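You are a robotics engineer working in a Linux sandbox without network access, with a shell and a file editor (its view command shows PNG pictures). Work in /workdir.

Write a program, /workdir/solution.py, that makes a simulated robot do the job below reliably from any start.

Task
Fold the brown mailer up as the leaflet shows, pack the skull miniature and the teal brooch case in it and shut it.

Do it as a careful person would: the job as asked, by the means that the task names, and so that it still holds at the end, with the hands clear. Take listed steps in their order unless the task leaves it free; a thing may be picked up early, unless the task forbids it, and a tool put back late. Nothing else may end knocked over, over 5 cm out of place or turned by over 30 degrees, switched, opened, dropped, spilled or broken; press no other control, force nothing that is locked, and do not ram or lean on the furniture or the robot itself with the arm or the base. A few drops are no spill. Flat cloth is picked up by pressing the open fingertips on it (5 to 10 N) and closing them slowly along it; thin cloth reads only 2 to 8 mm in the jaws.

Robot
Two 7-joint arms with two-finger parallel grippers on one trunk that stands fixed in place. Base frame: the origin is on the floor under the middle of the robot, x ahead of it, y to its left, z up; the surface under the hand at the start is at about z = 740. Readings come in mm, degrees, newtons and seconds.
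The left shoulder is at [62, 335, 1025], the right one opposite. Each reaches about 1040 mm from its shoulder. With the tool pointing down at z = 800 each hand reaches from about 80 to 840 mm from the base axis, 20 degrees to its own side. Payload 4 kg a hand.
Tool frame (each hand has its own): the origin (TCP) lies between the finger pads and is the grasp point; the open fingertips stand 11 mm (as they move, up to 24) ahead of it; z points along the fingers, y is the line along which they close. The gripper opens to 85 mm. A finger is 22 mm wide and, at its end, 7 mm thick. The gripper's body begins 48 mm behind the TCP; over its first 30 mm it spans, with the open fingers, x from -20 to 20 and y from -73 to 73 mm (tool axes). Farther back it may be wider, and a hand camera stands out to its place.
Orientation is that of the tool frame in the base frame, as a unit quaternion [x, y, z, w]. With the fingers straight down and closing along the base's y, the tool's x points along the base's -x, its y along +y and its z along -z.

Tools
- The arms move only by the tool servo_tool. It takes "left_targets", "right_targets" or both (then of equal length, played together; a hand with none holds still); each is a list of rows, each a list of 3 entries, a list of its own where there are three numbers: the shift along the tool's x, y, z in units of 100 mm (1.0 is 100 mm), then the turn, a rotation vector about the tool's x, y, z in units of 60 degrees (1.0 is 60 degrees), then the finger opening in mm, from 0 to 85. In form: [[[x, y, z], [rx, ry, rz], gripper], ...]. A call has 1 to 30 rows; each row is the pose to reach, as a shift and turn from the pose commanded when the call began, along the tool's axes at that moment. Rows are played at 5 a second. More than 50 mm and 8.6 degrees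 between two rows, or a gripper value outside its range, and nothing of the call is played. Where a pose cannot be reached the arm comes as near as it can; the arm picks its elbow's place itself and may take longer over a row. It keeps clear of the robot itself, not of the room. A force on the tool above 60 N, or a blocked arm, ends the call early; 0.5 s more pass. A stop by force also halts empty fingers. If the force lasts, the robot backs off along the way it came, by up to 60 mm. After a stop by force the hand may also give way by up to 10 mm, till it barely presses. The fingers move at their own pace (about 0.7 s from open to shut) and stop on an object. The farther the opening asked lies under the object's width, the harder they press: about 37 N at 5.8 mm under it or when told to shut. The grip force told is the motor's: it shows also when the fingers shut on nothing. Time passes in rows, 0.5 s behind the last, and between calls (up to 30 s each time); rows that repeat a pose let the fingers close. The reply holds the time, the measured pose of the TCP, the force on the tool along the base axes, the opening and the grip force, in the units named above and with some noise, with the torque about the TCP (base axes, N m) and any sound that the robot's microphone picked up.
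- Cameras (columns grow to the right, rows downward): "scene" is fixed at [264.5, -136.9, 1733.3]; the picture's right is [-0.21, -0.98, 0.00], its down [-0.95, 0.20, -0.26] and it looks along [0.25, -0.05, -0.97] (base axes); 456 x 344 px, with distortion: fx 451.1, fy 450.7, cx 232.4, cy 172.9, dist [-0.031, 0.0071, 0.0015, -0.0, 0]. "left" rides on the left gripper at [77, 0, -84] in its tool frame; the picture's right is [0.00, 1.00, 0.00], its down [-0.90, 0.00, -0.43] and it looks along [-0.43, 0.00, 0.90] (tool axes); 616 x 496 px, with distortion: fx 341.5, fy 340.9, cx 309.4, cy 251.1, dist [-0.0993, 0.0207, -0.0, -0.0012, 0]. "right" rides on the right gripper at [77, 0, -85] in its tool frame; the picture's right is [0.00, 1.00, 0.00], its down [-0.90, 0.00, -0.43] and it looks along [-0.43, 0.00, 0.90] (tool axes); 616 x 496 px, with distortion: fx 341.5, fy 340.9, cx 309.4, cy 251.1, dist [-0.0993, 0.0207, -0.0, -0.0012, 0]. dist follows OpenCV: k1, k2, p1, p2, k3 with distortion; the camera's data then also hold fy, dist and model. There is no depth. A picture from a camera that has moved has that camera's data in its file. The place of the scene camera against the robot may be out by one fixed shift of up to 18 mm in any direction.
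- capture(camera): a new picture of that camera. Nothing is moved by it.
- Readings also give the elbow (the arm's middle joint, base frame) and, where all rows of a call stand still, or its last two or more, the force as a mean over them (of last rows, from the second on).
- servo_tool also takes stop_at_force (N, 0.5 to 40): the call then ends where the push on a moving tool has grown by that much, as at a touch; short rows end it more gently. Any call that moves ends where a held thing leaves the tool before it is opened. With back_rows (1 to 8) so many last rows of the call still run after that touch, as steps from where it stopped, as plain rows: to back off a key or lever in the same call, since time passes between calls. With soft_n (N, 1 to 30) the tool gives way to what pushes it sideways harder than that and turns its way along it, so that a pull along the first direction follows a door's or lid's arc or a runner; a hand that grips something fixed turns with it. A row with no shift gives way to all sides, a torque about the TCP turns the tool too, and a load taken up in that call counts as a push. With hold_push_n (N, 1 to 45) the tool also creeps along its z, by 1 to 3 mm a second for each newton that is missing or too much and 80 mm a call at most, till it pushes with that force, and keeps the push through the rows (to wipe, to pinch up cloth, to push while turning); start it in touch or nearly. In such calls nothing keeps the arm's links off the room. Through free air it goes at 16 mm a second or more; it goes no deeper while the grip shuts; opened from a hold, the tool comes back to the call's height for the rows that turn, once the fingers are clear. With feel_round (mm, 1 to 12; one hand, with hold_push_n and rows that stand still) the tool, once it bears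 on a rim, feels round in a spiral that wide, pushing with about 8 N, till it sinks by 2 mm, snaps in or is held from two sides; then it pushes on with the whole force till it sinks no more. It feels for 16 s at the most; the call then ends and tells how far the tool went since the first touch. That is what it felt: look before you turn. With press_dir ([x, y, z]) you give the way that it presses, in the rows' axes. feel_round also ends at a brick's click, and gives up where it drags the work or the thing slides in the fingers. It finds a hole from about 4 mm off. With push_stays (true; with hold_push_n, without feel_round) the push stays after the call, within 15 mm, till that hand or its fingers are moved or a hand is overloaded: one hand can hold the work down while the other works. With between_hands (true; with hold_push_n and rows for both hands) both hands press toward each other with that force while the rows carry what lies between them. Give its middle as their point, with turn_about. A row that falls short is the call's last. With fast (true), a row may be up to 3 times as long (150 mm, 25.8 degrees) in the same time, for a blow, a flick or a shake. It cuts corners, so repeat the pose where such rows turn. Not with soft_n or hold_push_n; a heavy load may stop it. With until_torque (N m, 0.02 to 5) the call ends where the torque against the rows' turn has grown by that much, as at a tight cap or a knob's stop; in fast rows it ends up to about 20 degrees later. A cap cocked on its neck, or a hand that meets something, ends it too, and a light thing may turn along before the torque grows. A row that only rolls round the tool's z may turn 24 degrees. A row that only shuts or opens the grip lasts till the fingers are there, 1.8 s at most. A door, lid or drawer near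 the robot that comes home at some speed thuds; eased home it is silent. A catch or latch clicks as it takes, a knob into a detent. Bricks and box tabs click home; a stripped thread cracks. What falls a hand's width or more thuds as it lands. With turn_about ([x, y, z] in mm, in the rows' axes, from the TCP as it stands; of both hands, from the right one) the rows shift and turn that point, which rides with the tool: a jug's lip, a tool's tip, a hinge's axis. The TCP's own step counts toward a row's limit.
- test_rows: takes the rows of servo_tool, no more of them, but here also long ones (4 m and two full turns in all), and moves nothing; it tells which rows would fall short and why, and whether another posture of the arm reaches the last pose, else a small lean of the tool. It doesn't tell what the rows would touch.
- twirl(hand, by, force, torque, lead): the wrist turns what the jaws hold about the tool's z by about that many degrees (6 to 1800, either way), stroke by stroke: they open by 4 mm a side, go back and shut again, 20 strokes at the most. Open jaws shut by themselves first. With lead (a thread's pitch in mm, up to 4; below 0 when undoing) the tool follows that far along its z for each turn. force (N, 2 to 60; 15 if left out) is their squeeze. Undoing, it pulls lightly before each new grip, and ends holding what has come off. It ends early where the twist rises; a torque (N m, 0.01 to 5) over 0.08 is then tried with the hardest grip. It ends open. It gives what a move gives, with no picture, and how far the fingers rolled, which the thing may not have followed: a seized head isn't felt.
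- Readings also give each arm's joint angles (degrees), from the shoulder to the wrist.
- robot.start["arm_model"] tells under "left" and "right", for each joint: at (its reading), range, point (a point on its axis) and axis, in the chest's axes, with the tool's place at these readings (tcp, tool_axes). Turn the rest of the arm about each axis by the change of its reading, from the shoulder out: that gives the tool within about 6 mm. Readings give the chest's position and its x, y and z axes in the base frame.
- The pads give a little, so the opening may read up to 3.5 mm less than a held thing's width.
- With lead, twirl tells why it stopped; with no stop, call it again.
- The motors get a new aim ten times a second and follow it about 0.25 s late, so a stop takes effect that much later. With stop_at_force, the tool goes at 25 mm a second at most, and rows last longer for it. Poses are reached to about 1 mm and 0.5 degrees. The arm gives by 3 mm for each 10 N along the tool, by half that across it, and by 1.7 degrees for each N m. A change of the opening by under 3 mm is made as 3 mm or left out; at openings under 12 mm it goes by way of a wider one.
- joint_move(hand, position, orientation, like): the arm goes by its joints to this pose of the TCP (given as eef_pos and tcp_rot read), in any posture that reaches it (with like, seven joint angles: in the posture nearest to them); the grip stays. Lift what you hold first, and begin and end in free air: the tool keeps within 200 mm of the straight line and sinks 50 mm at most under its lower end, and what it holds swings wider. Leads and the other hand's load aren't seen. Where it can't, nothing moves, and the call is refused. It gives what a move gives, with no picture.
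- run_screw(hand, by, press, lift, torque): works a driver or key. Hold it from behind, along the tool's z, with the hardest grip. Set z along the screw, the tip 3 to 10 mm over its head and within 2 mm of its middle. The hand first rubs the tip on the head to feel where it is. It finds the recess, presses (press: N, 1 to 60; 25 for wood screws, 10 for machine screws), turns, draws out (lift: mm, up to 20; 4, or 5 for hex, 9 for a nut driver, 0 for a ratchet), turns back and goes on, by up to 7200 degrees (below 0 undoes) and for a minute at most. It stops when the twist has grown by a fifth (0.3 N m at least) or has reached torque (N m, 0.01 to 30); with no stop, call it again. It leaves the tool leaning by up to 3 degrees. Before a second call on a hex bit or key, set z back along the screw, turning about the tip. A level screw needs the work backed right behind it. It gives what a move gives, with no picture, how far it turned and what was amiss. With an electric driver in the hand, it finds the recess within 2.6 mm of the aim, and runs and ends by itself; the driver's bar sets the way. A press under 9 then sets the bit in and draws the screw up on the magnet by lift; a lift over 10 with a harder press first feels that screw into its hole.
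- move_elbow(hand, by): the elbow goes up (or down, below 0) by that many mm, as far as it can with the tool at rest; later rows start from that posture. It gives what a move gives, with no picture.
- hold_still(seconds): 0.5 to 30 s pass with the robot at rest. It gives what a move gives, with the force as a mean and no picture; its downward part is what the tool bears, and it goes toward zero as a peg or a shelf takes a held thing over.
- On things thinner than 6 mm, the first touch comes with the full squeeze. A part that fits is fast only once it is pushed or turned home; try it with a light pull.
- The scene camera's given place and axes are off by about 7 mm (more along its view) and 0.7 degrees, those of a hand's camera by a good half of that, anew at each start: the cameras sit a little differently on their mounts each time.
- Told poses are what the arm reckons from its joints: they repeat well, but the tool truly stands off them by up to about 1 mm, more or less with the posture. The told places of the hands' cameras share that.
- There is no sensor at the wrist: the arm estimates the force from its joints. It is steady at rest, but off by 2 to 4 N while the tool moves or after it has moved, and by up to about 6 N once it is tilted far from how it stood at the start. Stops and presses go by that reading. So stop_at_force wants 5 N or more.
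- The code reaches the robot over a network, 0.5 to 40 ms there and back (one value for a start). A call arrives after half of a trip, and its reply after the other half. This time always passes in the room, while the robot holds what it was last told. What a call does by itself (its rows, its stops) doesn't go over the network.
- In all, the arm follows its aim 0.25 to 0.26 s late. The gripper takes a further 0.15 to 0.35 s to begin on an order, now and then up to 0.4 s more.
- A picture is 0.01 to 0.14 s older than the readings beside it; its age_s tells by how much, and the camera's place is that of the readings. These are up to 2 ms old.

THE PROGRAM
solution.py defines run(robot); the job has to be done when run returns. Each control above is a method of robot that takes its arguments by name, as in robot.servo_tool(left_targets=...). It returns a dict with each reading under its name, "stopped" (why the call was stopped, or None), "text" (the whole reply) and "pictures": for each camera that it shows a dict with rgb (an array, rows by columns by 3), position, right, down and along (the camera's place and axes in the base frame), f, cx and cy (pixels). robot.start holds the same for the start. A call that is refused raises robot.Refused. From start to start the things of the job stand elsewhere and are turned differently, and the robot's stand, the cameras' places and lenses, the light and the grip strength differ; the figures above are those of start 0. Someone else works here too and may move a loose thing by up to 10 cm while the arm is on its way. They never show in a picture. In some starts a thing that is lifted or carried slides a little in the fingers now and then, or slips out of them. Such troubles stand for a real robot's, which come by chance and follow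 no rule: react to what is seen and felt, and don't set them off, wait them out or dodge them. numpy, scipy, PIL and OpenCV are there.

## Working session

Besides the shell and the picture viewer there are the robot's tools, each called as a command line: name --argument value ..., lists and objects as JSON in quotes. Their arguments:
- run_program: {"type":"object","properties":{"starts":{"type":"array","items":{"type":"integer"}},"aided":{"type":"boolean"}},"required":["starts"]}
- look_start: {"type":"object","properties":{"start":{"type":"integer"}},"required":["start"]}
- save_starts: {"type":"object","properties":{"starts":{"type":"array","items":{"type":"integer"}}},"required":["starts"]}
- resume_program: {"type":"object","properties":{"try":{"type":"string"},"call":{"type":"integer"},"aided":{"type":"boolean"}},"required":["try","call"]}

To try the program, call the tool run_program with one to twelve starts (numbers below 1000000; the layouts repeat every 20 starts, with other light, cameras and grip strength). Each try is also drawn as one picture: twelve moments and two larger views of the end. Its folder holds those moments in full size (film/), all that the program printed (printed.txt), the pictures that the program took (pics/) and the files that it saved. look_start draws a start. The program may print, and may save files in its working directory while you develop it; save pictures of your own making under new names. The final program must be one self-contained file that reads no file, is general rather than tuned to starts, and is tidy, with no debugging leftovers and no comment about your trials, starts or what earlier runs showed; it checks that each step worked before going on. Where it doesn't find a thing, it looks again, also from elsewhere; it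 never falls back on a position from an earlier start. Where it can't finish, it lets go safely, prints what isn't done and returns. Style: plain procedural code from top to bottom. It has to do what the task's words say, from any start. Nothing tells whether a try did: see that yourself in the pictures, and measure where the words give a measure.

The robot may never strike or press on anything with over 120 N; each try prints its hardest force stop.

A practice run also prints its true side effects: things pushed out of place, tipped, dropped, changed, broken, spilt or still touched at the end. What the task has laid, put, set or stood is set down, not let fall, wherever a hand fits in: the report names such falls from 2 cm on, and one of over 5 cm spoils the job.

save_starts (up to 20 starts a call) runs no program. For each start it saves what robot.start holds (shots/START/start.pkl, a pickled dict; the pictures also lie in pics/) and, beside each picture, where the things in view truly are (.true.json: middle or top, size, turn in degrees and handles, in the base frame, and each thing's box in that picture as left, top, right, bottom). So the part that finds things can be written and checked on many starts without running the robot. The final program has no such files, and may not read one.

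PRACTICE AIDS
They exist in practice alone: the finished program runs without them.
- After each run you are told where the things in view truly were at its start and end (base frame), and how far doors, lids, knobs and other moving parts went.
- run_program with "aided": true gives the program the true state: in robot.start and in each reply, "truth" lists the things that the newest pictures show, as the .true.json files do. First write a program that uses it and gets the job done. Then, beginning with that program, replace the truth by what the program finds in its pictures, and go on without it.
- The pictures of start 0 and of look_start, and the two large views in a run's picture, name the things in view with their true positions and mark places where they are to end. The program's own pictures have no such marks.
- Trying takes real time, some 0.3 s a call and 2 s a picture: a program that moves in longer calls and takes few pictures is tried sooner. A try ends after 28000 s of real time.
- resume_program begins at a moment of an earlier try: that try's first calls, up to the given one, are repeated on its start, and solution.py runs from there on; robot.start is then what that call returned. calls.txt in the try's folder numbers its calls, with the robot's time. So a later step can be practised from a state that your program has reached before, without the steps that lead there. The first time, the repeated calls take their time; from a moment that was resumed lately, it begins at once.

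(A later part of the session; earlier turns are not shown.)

View /workdir/view/s.png

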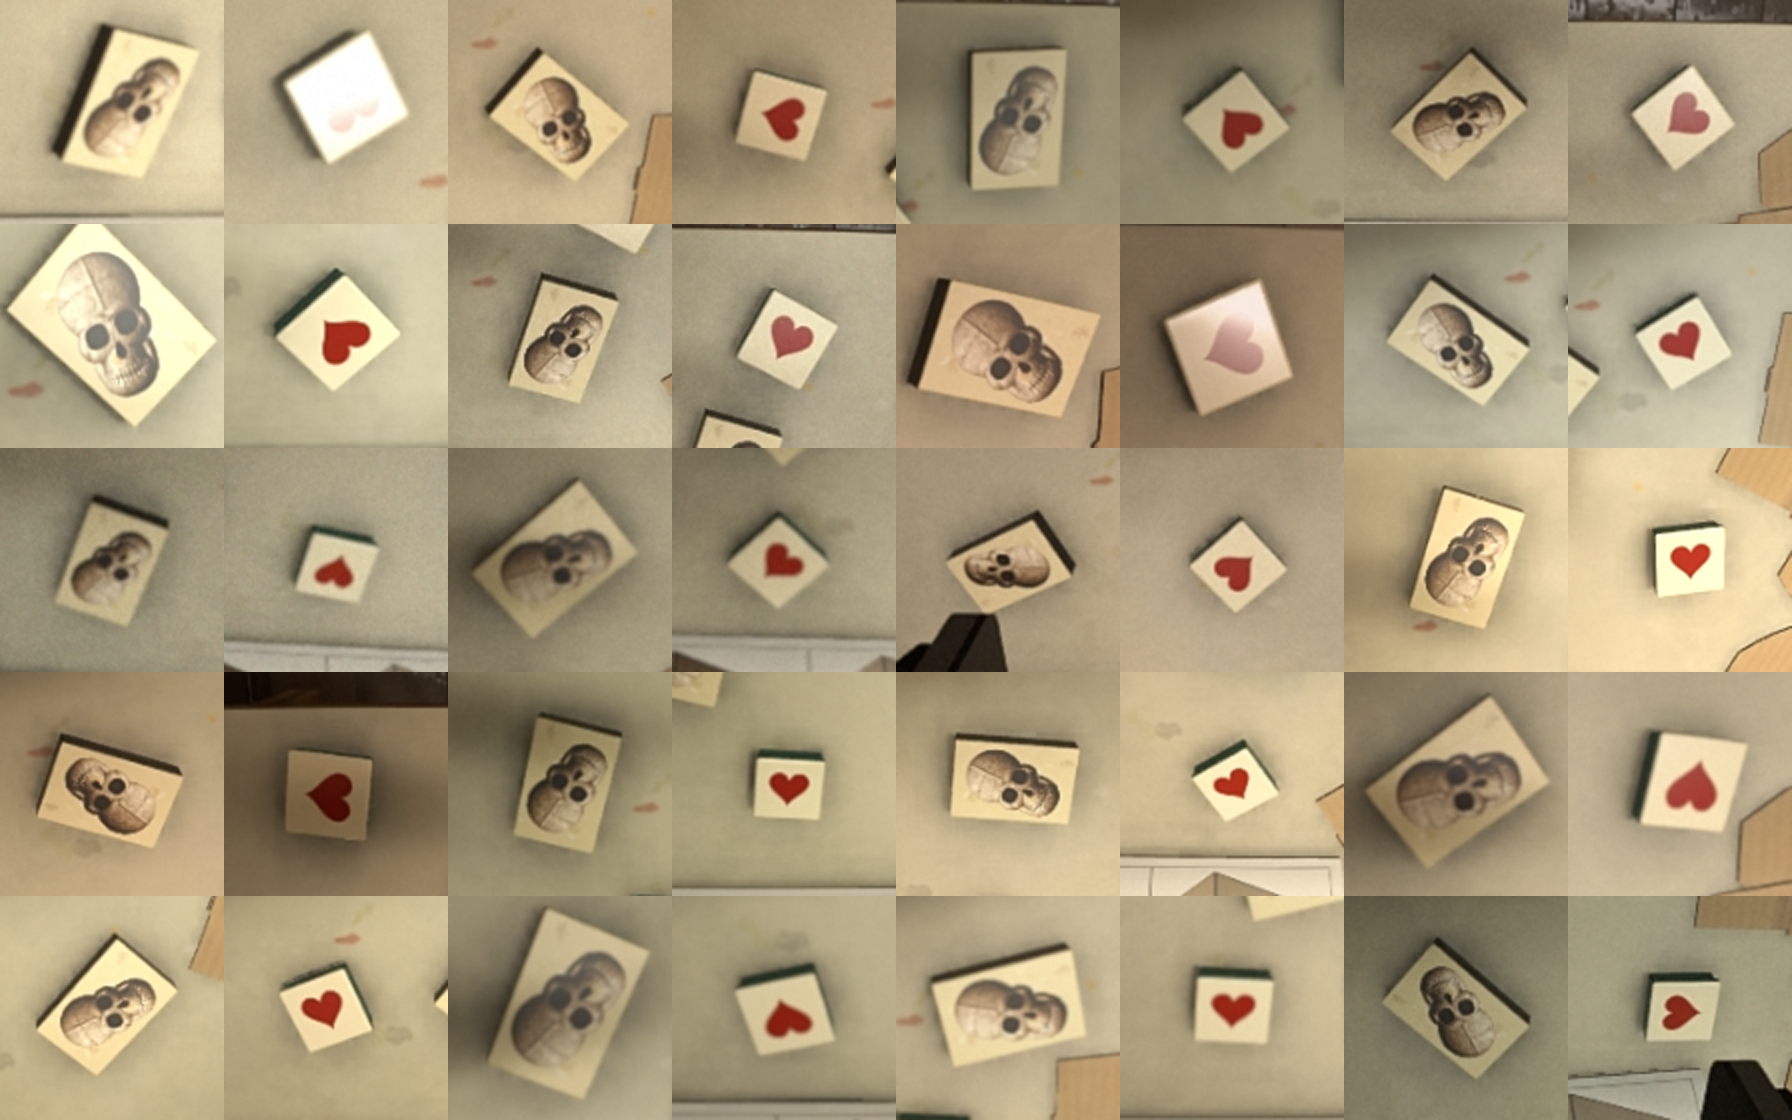

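View /workdir/view/s2.png

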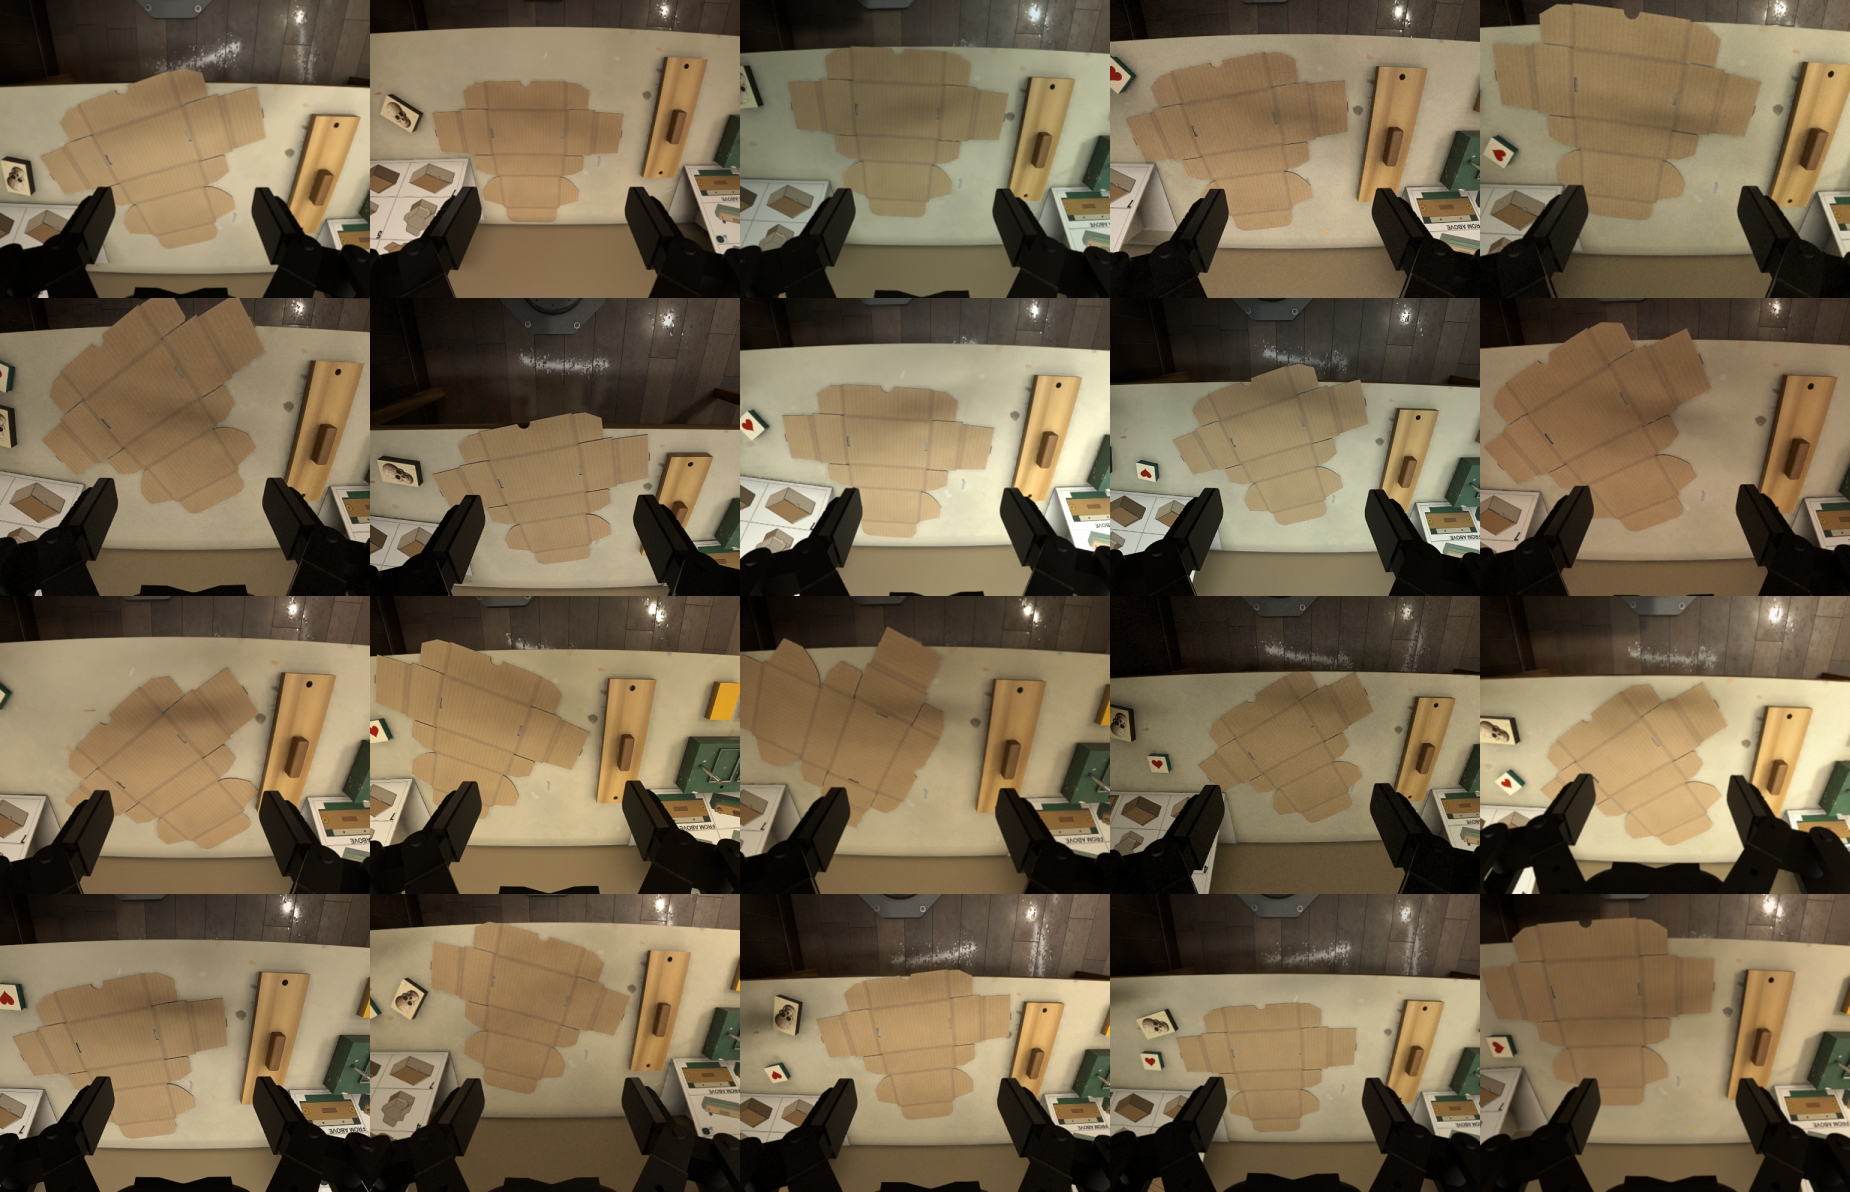

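```bash
cd /workdir; ls; ls dev runs; wc -l dev/*.py; cat dev/lib.py
```

```text
dev
pics
runs
shots
solution.py
start0
view
dev:
__pycache__
base.py
cam.py
kin.py
lib.py
model.py
mont.py
sheet.py
t1.py
t2.py
t3.py
t4.py
t5.py
truth.py

runs:
002_start0
003_start2
004_start2
005_start2
006_start2
007_start2
008_start2
009_start2
010_start2
011_start2
012_start2
013_start18
014_start18
015_start18
016_start18
017_start18
018_start18
019_start18
020_start18
021_start18
022_start18
023_start18
024_start18
025_start18
026_start18
027_start18
028_start18
029_start18
030_start18
031_start18
032_start18
033_start18
034_start18
035_start18
036_start18
037_start18
038_start18
039_start18
   24 dev/base.py
   15 dev/cam.py
   49 dev/kin.py
  416 dev/lib.py
  130 dev/model.py
   11 dev/mont.py
   15 dev/sheet.py
   16 dev/t1.py
   20 dev/t2.py
   15 dev/t3.py
    8 dev/t4.py
   13 dev/t5.py
    7 dev/truth.py
  739 total
import numpy as np, cv2, pickle, os, sys
from scipy.spatial.transform import Rotation as Rot
np.set_printoptions(precision=1,suppress=True,linewidth=200)
S={}
HANDS=('left','right')
def unit(v):
    v=np.array(v,float); return v/np.linalg.norm(v)
def frame(z,y):
    z=unit(z); y=np.array(y,float); y=unit(y-z*(y@z))
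    return np.column_stack([np.cross(y,z),y,z])
def turn(axis,deg): return Rot.from_rotvec(unit(axis)*deg,degrees=True).as_matrix()
def tip(g):
    return np.sqrt(57.5**2-(37-(85.4-g)/2)**2)-33
def measured(h):
    r=S['r']; return np.array(r[h+'_eef_pos'],float), Rot.from_quat(r[h+'_tcp_rot']).as_matrix()
def begin(robot):
    S['robot']=robot; S['r']=robot.start; S['n']=0
    for h in HANDS:
        o=S['r'][h+'_opening']
        S[h]=(*measured(h),0. if o<4 else min(85.,o))
def sync(h): S[h]=(*measured(h),S[h][2])
def play(paths,**kw):
    args={}
    for h,ps in paths.items():
        p0,R0,_=S[h]
        args[h+'_targets']=[[(R0.T@(p-p0)/100).tolist(),(Rot.from_matrix(R0.T@R).as_rotvec(degrees=True)/60).tolist(),float(g)] for p,R,g in ps]
    r=S['robot'].servo_tool(**args,**kw); S['r']=r; S['n']+=1
    extra=[l for l in r['text'].split('\n') if not l.startswith(('t:','left_','right_','chest','left joints allow','right joints allow'))]
    extra=[l for l in extra if 'changed by as much' not in l]
    if extra: print('   !',S['n'],[l[:230] for l in extra])
    for h,ps in paths.items():
        S[h]=ps[-1]
        if r['stopped'] or 'hold_push_n' in kw or 'soft_n' in kw or any('out of reach' in l for l in extra): sync(h)
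    return r
def steps(a,b,mm,deg):
    w=Rot.from_matrix(a[1].T@b[1]).as_rotvec(degrees=True)
    return max(1,int(np.ceil(max(np.linalg.norm(b[0]-a[0])/mm,np.linalg.norm(w)/deg))))
def between(a,b,f):
    w=Rot.from_matrix(a[1].T@b[1]).as_rotvec()
    return a[0]+(b[0]-a[0])*f, a[1]@Rot.from_rotvec(w*f).as_matrix(), (a[2]+(b[2]-a[2])*f)
def move(mm=35,deg=8,opts={},**ways):
    last={h:S[h] for h in ways}; rows={h:[] for h in ways}
    for i in range(max(len(w) for w in ways.values())):
        nxt={h:w[min(i,len(w)-1)] for h,w in ways.items()}
        n=max(steps(last[h],nxt[h],mm,deg) for h in ways)
        for h in ways: rows[h]+=[between(last[h],nxt[h],(k+1)/n) for k in range(n)]
        last=nxt
    N=len(next(iter(rows.values()))); i=0
    while i<N:
        j=min(N,i+30)
        for h in ways:
            for k in range(i,j):
                if Rot.from_matrix(S[h][1].T@rows[h][k][1]).magnitude()>2.8: j=k; break
        r=play({h:rows[h][i:j] for h in ways},**opts)
        if r['stopped'] and 'held thing' in str(r['stopped']): return move(mm,deg,opts,**ways)
        i=j
        if r['stopped']: break
    return r
def setbox(c,yaw):
    S['c']=np.array([c[0],c[1],740.]); S['B']=turn([0,0,1],yaw)
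def W(p): return S['c']+S['B']@np.array(p,float)
def at(p,z=(0,0,-1),y=(-1,0,0),g=0,off=(0,0,0)):
    """tool pose that puts the finger tip middle (plus off, tool axes) at p in box frame"""
    R=S['B']@frame(z,y)
    return W(p)-R@(np.array(off,float)+[0,0,tip(g)]),R,g
def where(h):
    p,R=measured(h); return S['B'].T@(p+R[:,2]*tip(min(85,S['r'][h+'_opening']))-S['c'])
def force(h): return S['B'].T@np.array(S['r'][h+'_contact_force'])
def shifted(h,d,g=None): return S[h][0]+S['B']@np.array(d,float),S[h][1],S[h][2] if g is None else g
def rep(tag=''):
    print(S['n'],tag,'t',S['r']['t'],*[f"| {h[0]} {where(h)} F{force(h)} g{S['r'][h+'_opening']}/{S['r'][h+'_finger_force']:.0f}" for h in HANDS])
def things(r):
    t=r['truth']; t=t['things'] if isinstance(t,dict) else t
    return {x['name'].replace('brown mailer ',''):x for x in t}
SH=lambda n:''.join(w[0] for w in n.split()).upper()
def snap(tag='',cams=('scene',),box=False):
    T={}
    for c in cams:
        r=S['robot'].capture(camera=c); S['n']+=1
        cv2.imwrite(f"s{S['n']:03d}_{c}.png",r['pictures'][c]['rgb'][:,:,::-1])
        if 'truth' in r: T.update(things(r))
    m=T.get('brown mailer')
    print(S['n'],'SNAP',tag,(m['centre'],m['yaw'],m['tilt']) if m else '',' '.join(f"{SH(n)}={x['now']:.0f}" for n,x in sorted(T.items()) if 'now' in x and abs(x['now'])>0.5))
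    if box and m: setbox(m['centre'],m['yaw'])
    return T
def jmove(h,pose,like=None):
    p,R,g=pose
    kw={} if like is None else dict(like=[float(x) for x in like])
    r=S['robot'].joint_move(hand=h,position=p.tolist(),orientation=Rot.from_matrix(R).as_quat().tolist(),**kw)
    S['r']=r; S['n']+=1; S[h]=(p,R,S[h][2])
    extra=[l for l in r['text'].split('\n') if not l.startswith(('t:','left_','right_','chest','left joints allow','right joints allow'))]
    if extra: print('   !J',S['n'],extra)
    if np.linalg.norm(measured(h)[0]-p)>3: print('   J off',measured(h)[0]-p); sync(h)
def jq(h): print('    ',h,np.array(S['r'][h+'_joint angles']).round(0),S['r'][h+'_elbow'])
def hold(h,p,z,y,g,n=15):
    move(**{h:[at(np.array(p)+[0,0,35],z,y,g),at(np.array(p)+[0,0,9],z,y,g)]})
    move(mm=2,**{h:[at(np.array(p)+[0,0,-5],z,y,g)]},opts=dict(stop_at_force=6))
    move(**{h:[S[h]]*6},opts=dict(hold_push_n=n,push_stays=True,press_dir=(S[h][1].T@[0,0,-1.]).tolist()))
def wpose(p,R,g): return W(p),S['B']@R,g
def hold(h,p,z,y,g,deep=5):
    move(**{h:[at(np.array(p)+[0,0,35],z,y,g),at(np.array(p)+[0,0,9],z,y,g)]})
    move(mm=2,**{h:[at(np.array(p)+[0,0,-5],z,y,g)]},opts=dict(stop_at_force=6))
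    move(mm=2,**{h:[shifted(h,(0,0,-deep))]})
def edge_lift(h,hinge,out,length,y,half,top=58,lean=3,pen=5):
    """hinge: point on the crease (box frame), out: outward direction, half: tip half thickness"""
    hinge=np.array([*hinge,0.]); out=np.array([*out,0.]); up=np.array([0,0,1.])
    z=out*np.sin(np.radians(lean))-up*np.cos(np.radians(lean))
    P=lambda r,w:at(hinge+out*(r+half)+up*w,z,y,0)
    move(**{h:[P(length+6,40),P(length+6,8)]})
    move(mm=2,**{h:[P(length+6,-6)]},opts=dict(stop_at_force=6)); w0=where(h)[2]
    move(mm=1.5,**{h:[P(length+6,w0-1.2),P(length-pen,w0-1.2)]}); rep('in')
    r=length-pen
    move(mm=2.5,**{h:[P(r*np.cos(a)+0,w0+(r+2)*np.sin(a)) for a in np.radians(np.arange(3,top+1,3))]}); rep('lift')
    return P
def press(h,p,z=(0,0,-1),y=(-1,0,0),g=50,n=15):
    move(**{h:[at(np.array(p)+[0,0,40],z,y,g),at(np.array(p)+[0,0,9],z,y,g)]})
    move(mm=2,**{h:[at(np.array(p)+[0,0,-5],z,y,g)]},opts=dict(stop_at_force=6))
    move(**{h:[S[h]]*5},opts=dict(hold_push_n=n,push_stays=True,press_dir=(S[h][1].T@[0,0,-1.]).tolist()))
def lean(du,dv): 
    """hand body leans toward (du,dv) degrees"""
    return unit([-np.tan(np.radians(du)),-np.tan(np.radians(dv)),-1])
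UP=np.array([0,0,1.])
def sweep(h,hinge,out,length,y,half,top=174,pen=5,r2=42,marks=()):
    hinge=np.array([*hinge,0.]); out=np.array([*out,0.])
    z=out*np.sin(np.radians(2))-UP
    P=lambda r,w:at(hinge+out*(r+half)+UP*w,z,y,0)
    move(**{h:[P(length+7,40),P(length+7,8)]})
    move(mm=2,**{h:[P(length+7,-6)]},opts=dict(stop_at_force=6)); w0=where(h)[2]
    move(mm=1.5,**{h:[P(length+7,w0-1.0),P(length-pen,w0-1.0)]}); rep('in')
    def arc(a):
        r=np.interp(a,[0,40,90],[length-pen,length-pen,r2]); a=np.radians(a)
        return P(r*np.cos(a)+1.4*np.sin(a),w0+1.4+r*np.sin(a)-1.4*np.cos(a))
    a0=0
    for a1 in (*marks,top):
        move(mm=8,**{h:[arc(a) for a in np.linspace(a0,a1,int((a1-a0)/(3 if a0<40 else 8))+2)[1:]]}); rep(f'arc {a1}'); a0=a1
        if marks: snap()
    return P
def corner(p,z,y,g,cx,cy):
    """pose that puts the finger tip's corner (cx,cy in tool axes, signs) at p"""
    return at(p,z,y,g,off=(11*cx,(g/2+7)*cy,0))
def still(h,tag=''):
    r=S['robot'].hold_still(seconds=0.6); S['r']=r; S['n']+=1; rep(tag)
U=np.array([1.,0,0]); V=np.array([0,1.,0])
def cam_frame(z,x):
    """y axis for a hand pointing along z with its camera toward x"""
    return np.cross(unit(z),np.array(x,float))
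def hand(p,z,x,g=0,off=(0,0,0)): return at(p,z,cam_frame(z,x),g,off)
def best_like(h,pose):
    import model
    c=model.postures(h,pose[0],pose[1],n=12); rg=np.array(model.AM[h]['range'])
    c.sort(key=lambda t:-np.min(np.minimum(t[0]-rg[:,0],rg[:,1]-t[0]))+abs(t[0][2]))
    return c[0][0]
def goto(h,pose):
    jmove(h,pose,best_like(h,pose)); jq(h)
def turned(pose,point,axis,deg):
    """pose turned about an axis (box frame)"""
    T=turn(S['B']@np.array(axis,float),deg); c=W(point)
    return c+T@(pose[0]-c),T@pose[1],pose[2]

def lead(p,z,x,toward,g=0):
    """pose that puts the middle of the tip edge that faces `toward` at p"""
    R=frame(z,cam_frame(z,x)); t=R.T@np.array(toward,float)
    off=(11*np.sign(t[0]),0,0) if abs(t[0])>abs(t[1]) else (0,(g/2+7)*np.sign(t[1]),0)
    return hand(p,z,x,g,off)
def pin(h,p,z,x,g=0,n=14): press(h,p,z,cam_frame(z,x),g,n)
def on_wall(side,a,u,r):
    """point on the outer face of the front (-1) or back (+1) wall"""
    a=np.radians(a)
    return np.array([u,side*(51.5+r*np.cos(a)+1.4*np.sin(a)),1.4+r*np.sin(a)-1.4*np.cos(a)])
def span(a0,a1,step): return np.linspace(a0,a1,int(abs(a1-a0)/step)+2)[1:]
import kin
def dense(path,mm=40,deg=12):
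    out=[path[0]]
    for b in path[1:]:
        a=out[-1]; n=steps(a,b,mm,deg); out+=[between(a,b,(k+1)/n) for k in range(n)]
    return out
def thin(path,mm=40,deg=12):
    out=[path[0]]
    for b in dense(path,mm/2,deg/2):
        if steps(out[-1],b,mm/2,deg/2)>1: out.append(b)
    return out
def arm(h):
    import pickle
    return kin.prep(pickle.load(open('/workdir/shots/0/start.pkl','rb'))['arm_model'][h])
def report(h,path,n=2):
    m=arm(h); side=1 if h=='left' else -1
    res=kin.choose(m,thin(path),side)
    for sc,q,tr in res[:n]:
        _,mar,E=kin.score(m,tr,side); print(f'  {h} {sc:.0f} q0',q.round(0),'q1',tr[-1][0].round(0),'mar',mar.min().round(0),'j',mar.argmin()+1,'elbow y',E[:,1].min().round(),E[:,1].max().round(),'z',E[:,2].min().round())
    if not res: print('  none')
    return res
def enter(h,path):
    res=report(h,path,1); jmove(h,path[0],res[0][1])
I=np.interp; Z=(0,0,-1)
def side_path(s,x,fwd=0):
    """s=-1 left, +1 right"""
    def P(u,w,ln,g,face):
        z=lean(s*ln,-fwd*I(ln,[10,40],[1,0])); R=frame(z,cam_frame(z,x)); k=np.sign(R[:,1]@(-s*U))
        return hand((s*u,0,w),z,x,g,(0,k*(g/2+face),0))
    A=[]
    for a in span(0,88,5):
        t=np.radians(a); A.append(P(83.2+103*np.cos(t)+1.4*np.sin(t),1.4+103*np.sin(t)-1.4*np.cos(t)+I(a,[0,20],[10,0]),I(a,[30,88],[48,25]),0,7))
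    B=[]
    for a in span(0,90,7):
        t=np.radians(90+a); B.append(P(83.2+45*np.cos(t)+1.4*np.sin(t),59.5+45*np.sin(t)-1.4*np.cos(t),I(a,[0,80],[25,3]),I(a,[0,80],[0,62]),7))
    C=[]
    for a in span(0,90,7):
        t=np.radians(a); u=76.3-38*np.cos(t)-1.4*np.sin(t); g=max(84.6+I(a,[0,45,75],[16,6,0])-u,0)
        C.append(P(u,59.5-38*np.sin(t)+1.4*np.cos(t),I(a,[0,45],[3,0]),g,0))
    return A,B,C
def touch(p,m,z,x,g=0):
    """pose whose closed tip lies against the plane through p, on the side that m points to"""
    R=frame(z,cam_frame(z,x)); k=R.T@m
    return hand(np.array(p,float)+m*(11*abs(k[0])+(7+g/2)*abs(k[1])),z,x,g)
def ear_pt(s,w,a,b,h,r):
    a,b=np.radians([a,b]); er=np.array([0,w*np.cos(a),np.sin(a)]); n=np.array([0,-w*np.sin(a),np.cos(a)])
    d=s*U*np.cos(b)+n*np.sin(b); m=s*U*np.sin(b)-n*np.cos(b)
    return np.array([s*80,w*51.5,1.4])+er*h+d*r+m*1.4,m
def ear_path(s,w,a,top=172):
    P=[]
    for b in np.r_[-28,span(-28,top,10)]:
        du=I(b,[0,50,120],[50,42,25]) if w>0 else I(b,[0,60],[35,25])
        dv=I(b,[60,150],[0,-12*w])
        p,m=ear_pt(s,w,a,b,I(b,[0,60],[20,16]),I(b,[0,60],[36,32]))
        P.append(touch(p,m,lean(s*du,dv),-V))
    return P
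def off(P,d,g=None): return P[0]+S['B']@np.array(d,float),P[1],P[2] if g is None else g
def setg(P,g):
    return P[0]+P[1][:,2]*(tip(P[2])-tip(g)),P[1],g
def jaws(h,g): move(**{h:[(S[h][0],S[h][1],g)]*2})
def pinch_front(h,s):
    goto(h,hand((45*s,-58,130),Z,s*U,50)); jaws(h,50)
    move(**{h:[hand((45*s,-58,22),Z,s*U,50)]}); move(mm=6,**{h:[hand((45*s,-51.5,24),Z,s*U,0)]*4}); rep('pinch')
def ears(h,s,a=70):
    F=ear_path(s,-1,90); B=ear_path(s,1,a)
    enter(h,[off(F[0],(20*s,0,110))]+F+[off(F[-1],(0,20,70)),off(B[0],(60*s,0,40))]+B); jaws(h,0)
    move(**{h:[F[0]]}); move(mm=10,**{h:F})
    move(**{h:[off(F[-1],(0,25,0)),off(F[-1],(0,30,70)),off(B[0],(70*s,-50,70)),off(B[0],(50*s,0,20)),B[0]]})
    move(mm=10,**{h:B})
    move(**{h:[off(B[-1],(0,-25,0)),off(B[-1],(0,-30,70)),off(B[-1],(100*s,-30,120))]}); snap(cams=('scene',h))
def ear_path(s,w,a,top=172,b0=-28):
    P=[]
    for b in np.r_[b0,span(b0,top,10)]:
        du=I(b,[0,50,120],[50,42,25]) if w>0 else I(b,[0,60],[35,25])
        dv=I(b,[60,150],[0,-12*w])
        p,m=ear_pt(s,w,a,b,I(b,[0,60],[20,16]),I(b,[0,60],[36,32]))
        P.append(touch(p,m,lean(s*du,dv),-V))
    return P
import re
class Stop(Exception): pass
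def move(mm=35,deg=8,opts={},**ways):
    last={h:S[h] for h in ways}; rows={h:[] for h in ways}
    for i in range(max(len(w) for w in ways.values())):
        nxt={h:w[min(i,len(w)-1)] for h,w in ways.items()}
        n=max(steps(last[h],nxt[h],mm,deg) for h in ways)
        for h in ways: rows[h]+=[between(last[h],nxt[h],(k+1)/n) for k in range(n)]
        last=nxt
    N=len(next(iter(rows.values()))); i=0
    while i<N:
        j=min(N,i+30)
        for h in ways:
            for k in range(i,j):
                if Rot.from_matrix(S[h][1].T@rows[h][k][1]).magnitude()>2.8: j=k; break
        r=play({h:rows[h][i:j] for h in ways},**opts)
        if r['stopped'] and 'held thing' in str(r['stopped']):
            k=i+int(re.search(r'row (\d+)',r['text']).group(1))-1
            return move(mm,deg,opts,**{h:rows[h][max(i,k-1):] for h in ways})
        if 'out of reach' in r['text'] or (r['stopped'] and 'stop_at_force' not in opts): raise Stop(r['text'])
        i=j
        if r['stopped']: break
    return r
def jmove(h,pose,like=None):
    p,R,g=pose
    kw={} if like is None else dict(like=[float(x) for x in like])
    for k in range(3):
        r=S['robot'].joint_move(hand=h,position=p.tolist(),orientation=Rot.from_matrix(R).as_quat().tolist(),**kw)
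        S['r']=r; S['n']+=1; S[h]=(p,R,S[h][2])
        if not r['stopped']: break
        print('   !J',r['stopped'])
        if 'held thing' not in r['stopped']: raise Stop(r['text'])
    if np.linalg.norm(measured(h)[0]-p)>3: raise Stop('joint move short')
def down(h): return (S[h][1].T@[0,0,-1.]).tolist()
def ear_path(s,w,a=90,top=172):
    P=[]
    for b in np.r_[-12,span(-12,top,10)]:
        du=I(b,[0,50,120],[54,42,25]) if w>0 else I(b,[0,60],[35,25])
        dv=I(b,[60,150],[0,-12*w])
        p,m=ear_pt(s,w,a,b,I(b,[0,60],[22,16]),I(b,[-12,10,60],[30,35,32]))
        P.append(touch(p,m,lean(s*du,dv),-V))
    z=lean(s*(55 if w>0 else 35),0)
    return [hand((s*99,w*112,24),z,-V),hand((s*99,w*88,24),z,-V)]+P
def ears(h,s,a=90):
    F=ear_path(s,-1,90); B=ear_path(s,1,a)
    enter(h,[off(F[0],(60*s,0,130))]+F+[off(F[-1],(0,20,70)),off(B[0],(60*s,0,40))]+B); jaws(h,0)
    move(**{h:[F[0]]}); move(mm=10,**{h:F})
    move(**{h:[off(F[-1],(0,22,0)),off(F[-1],(0,25,70)),off(B[0],(75*s,-110,70)),off(B[0],(70*s,0,30)),B[0]]}); snap(cams=('scene',h))
    move(mm=10,**{h:B})
    move(**{h:[off(B[-1],(0,-25,0)),off(B[-1],(0,-35,70)),off(B[-1],(120*s,-45,120))]}); snap(cams=('scene',h))
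def pinch_front(h,s):
    goto(h,hand((120*s,-110,170),Z,s*U,36)); jaws(h,36)
    move(**{h:[hand((45*s,-55,80),Z,s*U,36),hand((45*s,-52,22),Z,s*U,36)]}); move(mm=6,**{h:[hand((45*s,-51.5,24),Z,s*U,0)]*4}); rep('pinch')
def ear_path(s,w,top=174):
    P=[]
    for b in np.r_[-12,span(-12,top,10)]:
        if w>0: z=lean(s*I(b,[30,70,110],[55,46,28]),I(b,[-12,30,70,110],[12,0,-15,-28]))
        else: z=lean(s*I(b,[0,60],[35,22]),I(b,[100,160],[-6,2]))
        p,m=ear_pt(s,w,90,b,I(b,[0,60],[21,17]) if w>0 else 23,I(b,[-12,10,60],[30,35,32]))
        P.append(touch(p,m,z,-V))
    z=lean(s*55,20) if w>0 else lean(s*35,-15)
    return [hand((s*101,w*115,24),z,-V),hand((s*101,w*92,24),z,-V)]+P
def ear_ways(s):
    B=ear_path(s,1); F=ear_path(s,-1)
    pre=[off(B[0],(110*s,-20,130)),off(B[0],(70*s,10,35)),B[0]]
    mid=[off(B[-1],(0,-28,0)),hand((s*42,-2,22),lean(s*22,-20),-V),hand((s*60,-25,100),lean(s*22,-15),-V),off(F[0],(20*s,0,80)),F[0]]
    out=[off(F[-1],(-8*s,14,0)),hand((s*42,-16,30),lean(s*15,-4),-V),hand((s*50,-25,95),lean(s*15,-6),-V),hand((s*170,-40,130),lean(s*25,-6),-V)]
    return pre,B,mid,F,out

def ears(h,s):
    pre,B,mid,F,out=ear_ways(s)
    enter(h,pre+B+mid+F+out); jaws(h,0)
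    move(**{h:pre}); move(mm=10,**{h:B}); snap('ear end',cams=('scene',h))
    move(**{h:mid}); snap('back ear',cams=('scene',h))
    move(mm=10,**{h:F}); move(**{h:out}); snap('front ear',cams=('scene',h))
def pinch_front(h,s):
    z=lean(12*s,0)
    goto(h,hand((120*s,-110,170),z,s*U,36)); jaws(h,36)
    move(**{h:[hand((60*s,-55,80),z,s*U,36),hand((50*s,-52,22),z,s*U,36)]}); move(mm=6,**{h:[hand((50*s,-51.5,24),z,s*U,0)]*4}); rep('pinch')
def roll_side(h,s,v=-7):
    A,B,C=[[off(P,(0,v,0)) for P in X] for X in side_path(s,-V)]
    return A,B,C
def nudge_path(s,top=97):
    z=lean(s*52,15)
    P=[touch(on_wall(1,a,s*92,113),V*np.sin(np.radians(a))-UP*np.cos(np.radians(a)),z,-V) for a in span(68,top,5)]
    return [off(P[0],(s*90,-100,20)),off(P[0],(s*80,10,0))]+P

def side_path(s,x=-V,v=-7):
    def P(u,w,ln,g,face):
        z=lean(s*ln,0); R=frame(z,cam_frame(z,x)); k=np.sign(R[:,1]@(-s*U))
        return hand((s*u,v,w),z,x,g,(0,k*(g/2+face),0))
    A=[]
    for a in span(0,88,5):
        t=np.radians(a); A.append(P(83.2+103*np.cos(t)+1.4*np.sin(t),1.4+103*np.sin(t)-1.4*np.cos(t)+I(a,[0,20],[10,0]),I(a,[30,88],[48,25]),0,7))
    B=[]
    for a in span(0,90,7):
        t=np.radians(90+a); B.append(P(83.2+45*np.cos(t)+1.4*np.sin(t),59.5+45*np.sin(t)-1.4*np.cos(t),I(a,[0,80],[25,3]),I(a,[0,80],[0,62]),7))
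    C=[]
    for a in span(0,66,7):
        t=np.radians(a); r=I(a,[0,50],[38,50]); u=76.3-r*np.cos(t)-1.4*np.sin(t); g=max(84.6+I(a,[0,45,66],[16,6,1])-u,0)
        C.append(P(u,59.5-r*np.sin(t)+1.4*np.cos(t),I(a,[0,45],[3,0]),g,0))
    D=[hand((s*(84.6-max(g,9.7)/2),v,10),Z,x,g) for g in (24,24,20,20,16,16,12,12,8,8,8)]
    return A,B,C,D
def roll(h,s,pivot):
    o=HANDS[h=='left']
    A,B,C,D=side_path(s)
    out=off(A[0],(35*s,0,4))
    enter(h,[off(out,(0,0,130)),out]+A+B+C); jaws(h,0)
    H=S[o]
    move(**{h:[out],o:[off(turned(H,(-s*pivot,0,0),V,-s*np.degrees(42/(pivot+200))),(0,0,-1))]})
    move(mm=15,**{h:[A[0]]}); rep('under')
    move(mm=8,**{o:[H]})
    move(mm=12,**{h:A}); move(mm=8,**{h:B+C}); rep('C'); snap(cams=('scene',h))
    move(mm=8,**{h:D}); rep('squeezed'); snap(cams=(h,))
    move(**{h:[hand((s*80,-7,10),Z,-V,34)]*3+[hand((s*80,-7,75),Z,-V,34),hand((s*78,-7,72),Z,-V,0)]}); jaws(h,0); snap(cams=(h,))
    move(mm=2,**{h:[hand((s*78,-7,52),Z,-V,0)]}); rep('seated')
    move(**{h:[hand((s*78,-7,85),Z,-V,0)]}); snap(cams=('scene',h))
def leave_front(h,s):
    jaws(h,30); move(**{h:[shifted(h,(0,0,60)),shifted(h,(120*s,-50,130))]})
def wing_path(s):
    z=lean(s*72,0); R=frame(z,cam_frame(z,UP)); k=np.sign(R[:,1]@(-V)); P=[]
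    for b in np.r_[-15,span(-15,165,10)]:
        t=np.radians(b); r=37
        u=71.5+r*np.cos(t)+1.4*np.sin(t)+I(b,[0,60,120,160],[-6,3,3,0]); v=51.5-r*np.sin(t)+1.4*np.cos(t)
        g=I(b,[-15,60],[30,48]) if b<90 else 58-v if b<140 else I(b,[140,165],[58,55])-v
        P.append(hand((s*u,v,119),z,UP,g,(0,k*(g/2+I(b,[75,105],[7,0])),0)))
    return [off(P[0],(90*s,15,20)),off(P[0],(0,12,0))]+P+[hand((s*36,50,119),z,UP,0)]*3
def flap_path(u,top):
    P=[]
    for a in np.r_[-15,span(-15,top,10)]:
        t=np.radians(a); m=np.array([0,np.cos(t),np.sin(t)])
        P.append(touch(np.array([u,51.5-35*np.sin(t),158.8+35*np.cos(t)])+1.4*m,m,lean(u/3,0),-V))
    return [off(P[0],(-40,-60,70)),off(P[0],(0,10,50))]+P+[off(P[-1],(0,-20,20)),off(P[-1],(-30,-35,90))]
def lid_pts(lam,th,a,b):
    l,t=np.radians([lam,lam+th])
    e=lambda x:np.array([0,-np.sin(x),np.cos(x)]); n=lambda x:np.array([0,np.cos(x),np.sin(x)])
    C=np.array([0,51.5,59.4])+99.4*e(l)
    return C-a*e(l)+1.4*n(l),C+b*e(t)+1.4*n(t)
def shut_path(s):
    x=s*U; P=[]; tags=[]
    for lam in np.r_[-10,span(-10,40,5)]:
        th=I(lam,[0,45],[62,68]); _,f=lid_pts(lam,th,18,35); P.append(hand(f+23*V,Z,x,46)); tags.append((lam,th))
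    for k in np.linspace(0,1,12):
        lam=I(k,[0,0.7,1],[45,59,72]); th=I(k,[0,0.7,1],[68,111,106])
        r,f=lid_pts(lam,th,I(k,[0,0.7],[18,28]),I(k,[0,0.7],[35,24])); d=r-f
        P.append(hand((r+f)/2,np.cross(d,U),x,np.linalg.norm(d))); tags.append((lam,th))
    for lam,g,tilt in ((73,45,10),(75,56,0),(80,56,0),(85,56,0),(90,56,0),(93,56,0)):
        r,_=lid_pts(lam,90,26,0); d=turn(U,tilt+1e-6)@V
        P.append(hand(r-d*g/2,np.cross(d,U),x,g)); tags.append((lam,I(lam,[72,90],[101,90])))
    return P,tags
def hold_wall(h,s,n=22):
    z=lean(s*80,0); P=lambda u,w:hand((s*u,0,w),z,UP,60,(-11,0,0))
    way=[P(170,150),P(82,85),P(82,68)]
    enter(h,way); jaws(h,60); move(**{h:way})
    move(mm=2,**{h:[P(82,55)]},opts=dict(stop_at_force=6))
    move(**{h:[S[h]]*5},opts=dict(hold_push_n=n,push_stays=True,press_dir=down(h))); rep('held')
def shut_path(s):
    x=s*U; P=[]; tags=[]
    for lam in np.r_[-10,span(-10,40,5)]:
        th=I(lam,[0,45],[62,68]); _,f=lid_pts(lam,th,18,35); P.append(hand(f+23*V,Z,x,46)); tags.append((lam,th))
    for k in np.linspace(0,1,12):
        lam=I(k,[0,0.5,0.7,1],[45,51,58,72]); th=I(k,[0,0.5,0.7,1],[68,108,116,108])
        r,f=lid_pts(lam,th,I(k,[0,0.5],[18,28]),I(k,[0,0.5,1],[35,27,24])); d=r-f
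        P.append(hand((r+f)/2,np.cross(d,U),x,np.linalg.norm(d))); tags.append((lam,th))
    for lam,g,tilt in ((73,45,10),(75,56,0),(80,56,0),(85,56,0),(90,56,0),(93,56,0)):
        r,_=lid_pts(lam,90,26,0); d=turn(U,tilt+1e-6)@V
        P.append(hand(r-d*g/2,np.cross(d,U),x,g)); tags.append((lam,I(lam,[72,90],[101,90])))
    return P,tags
```

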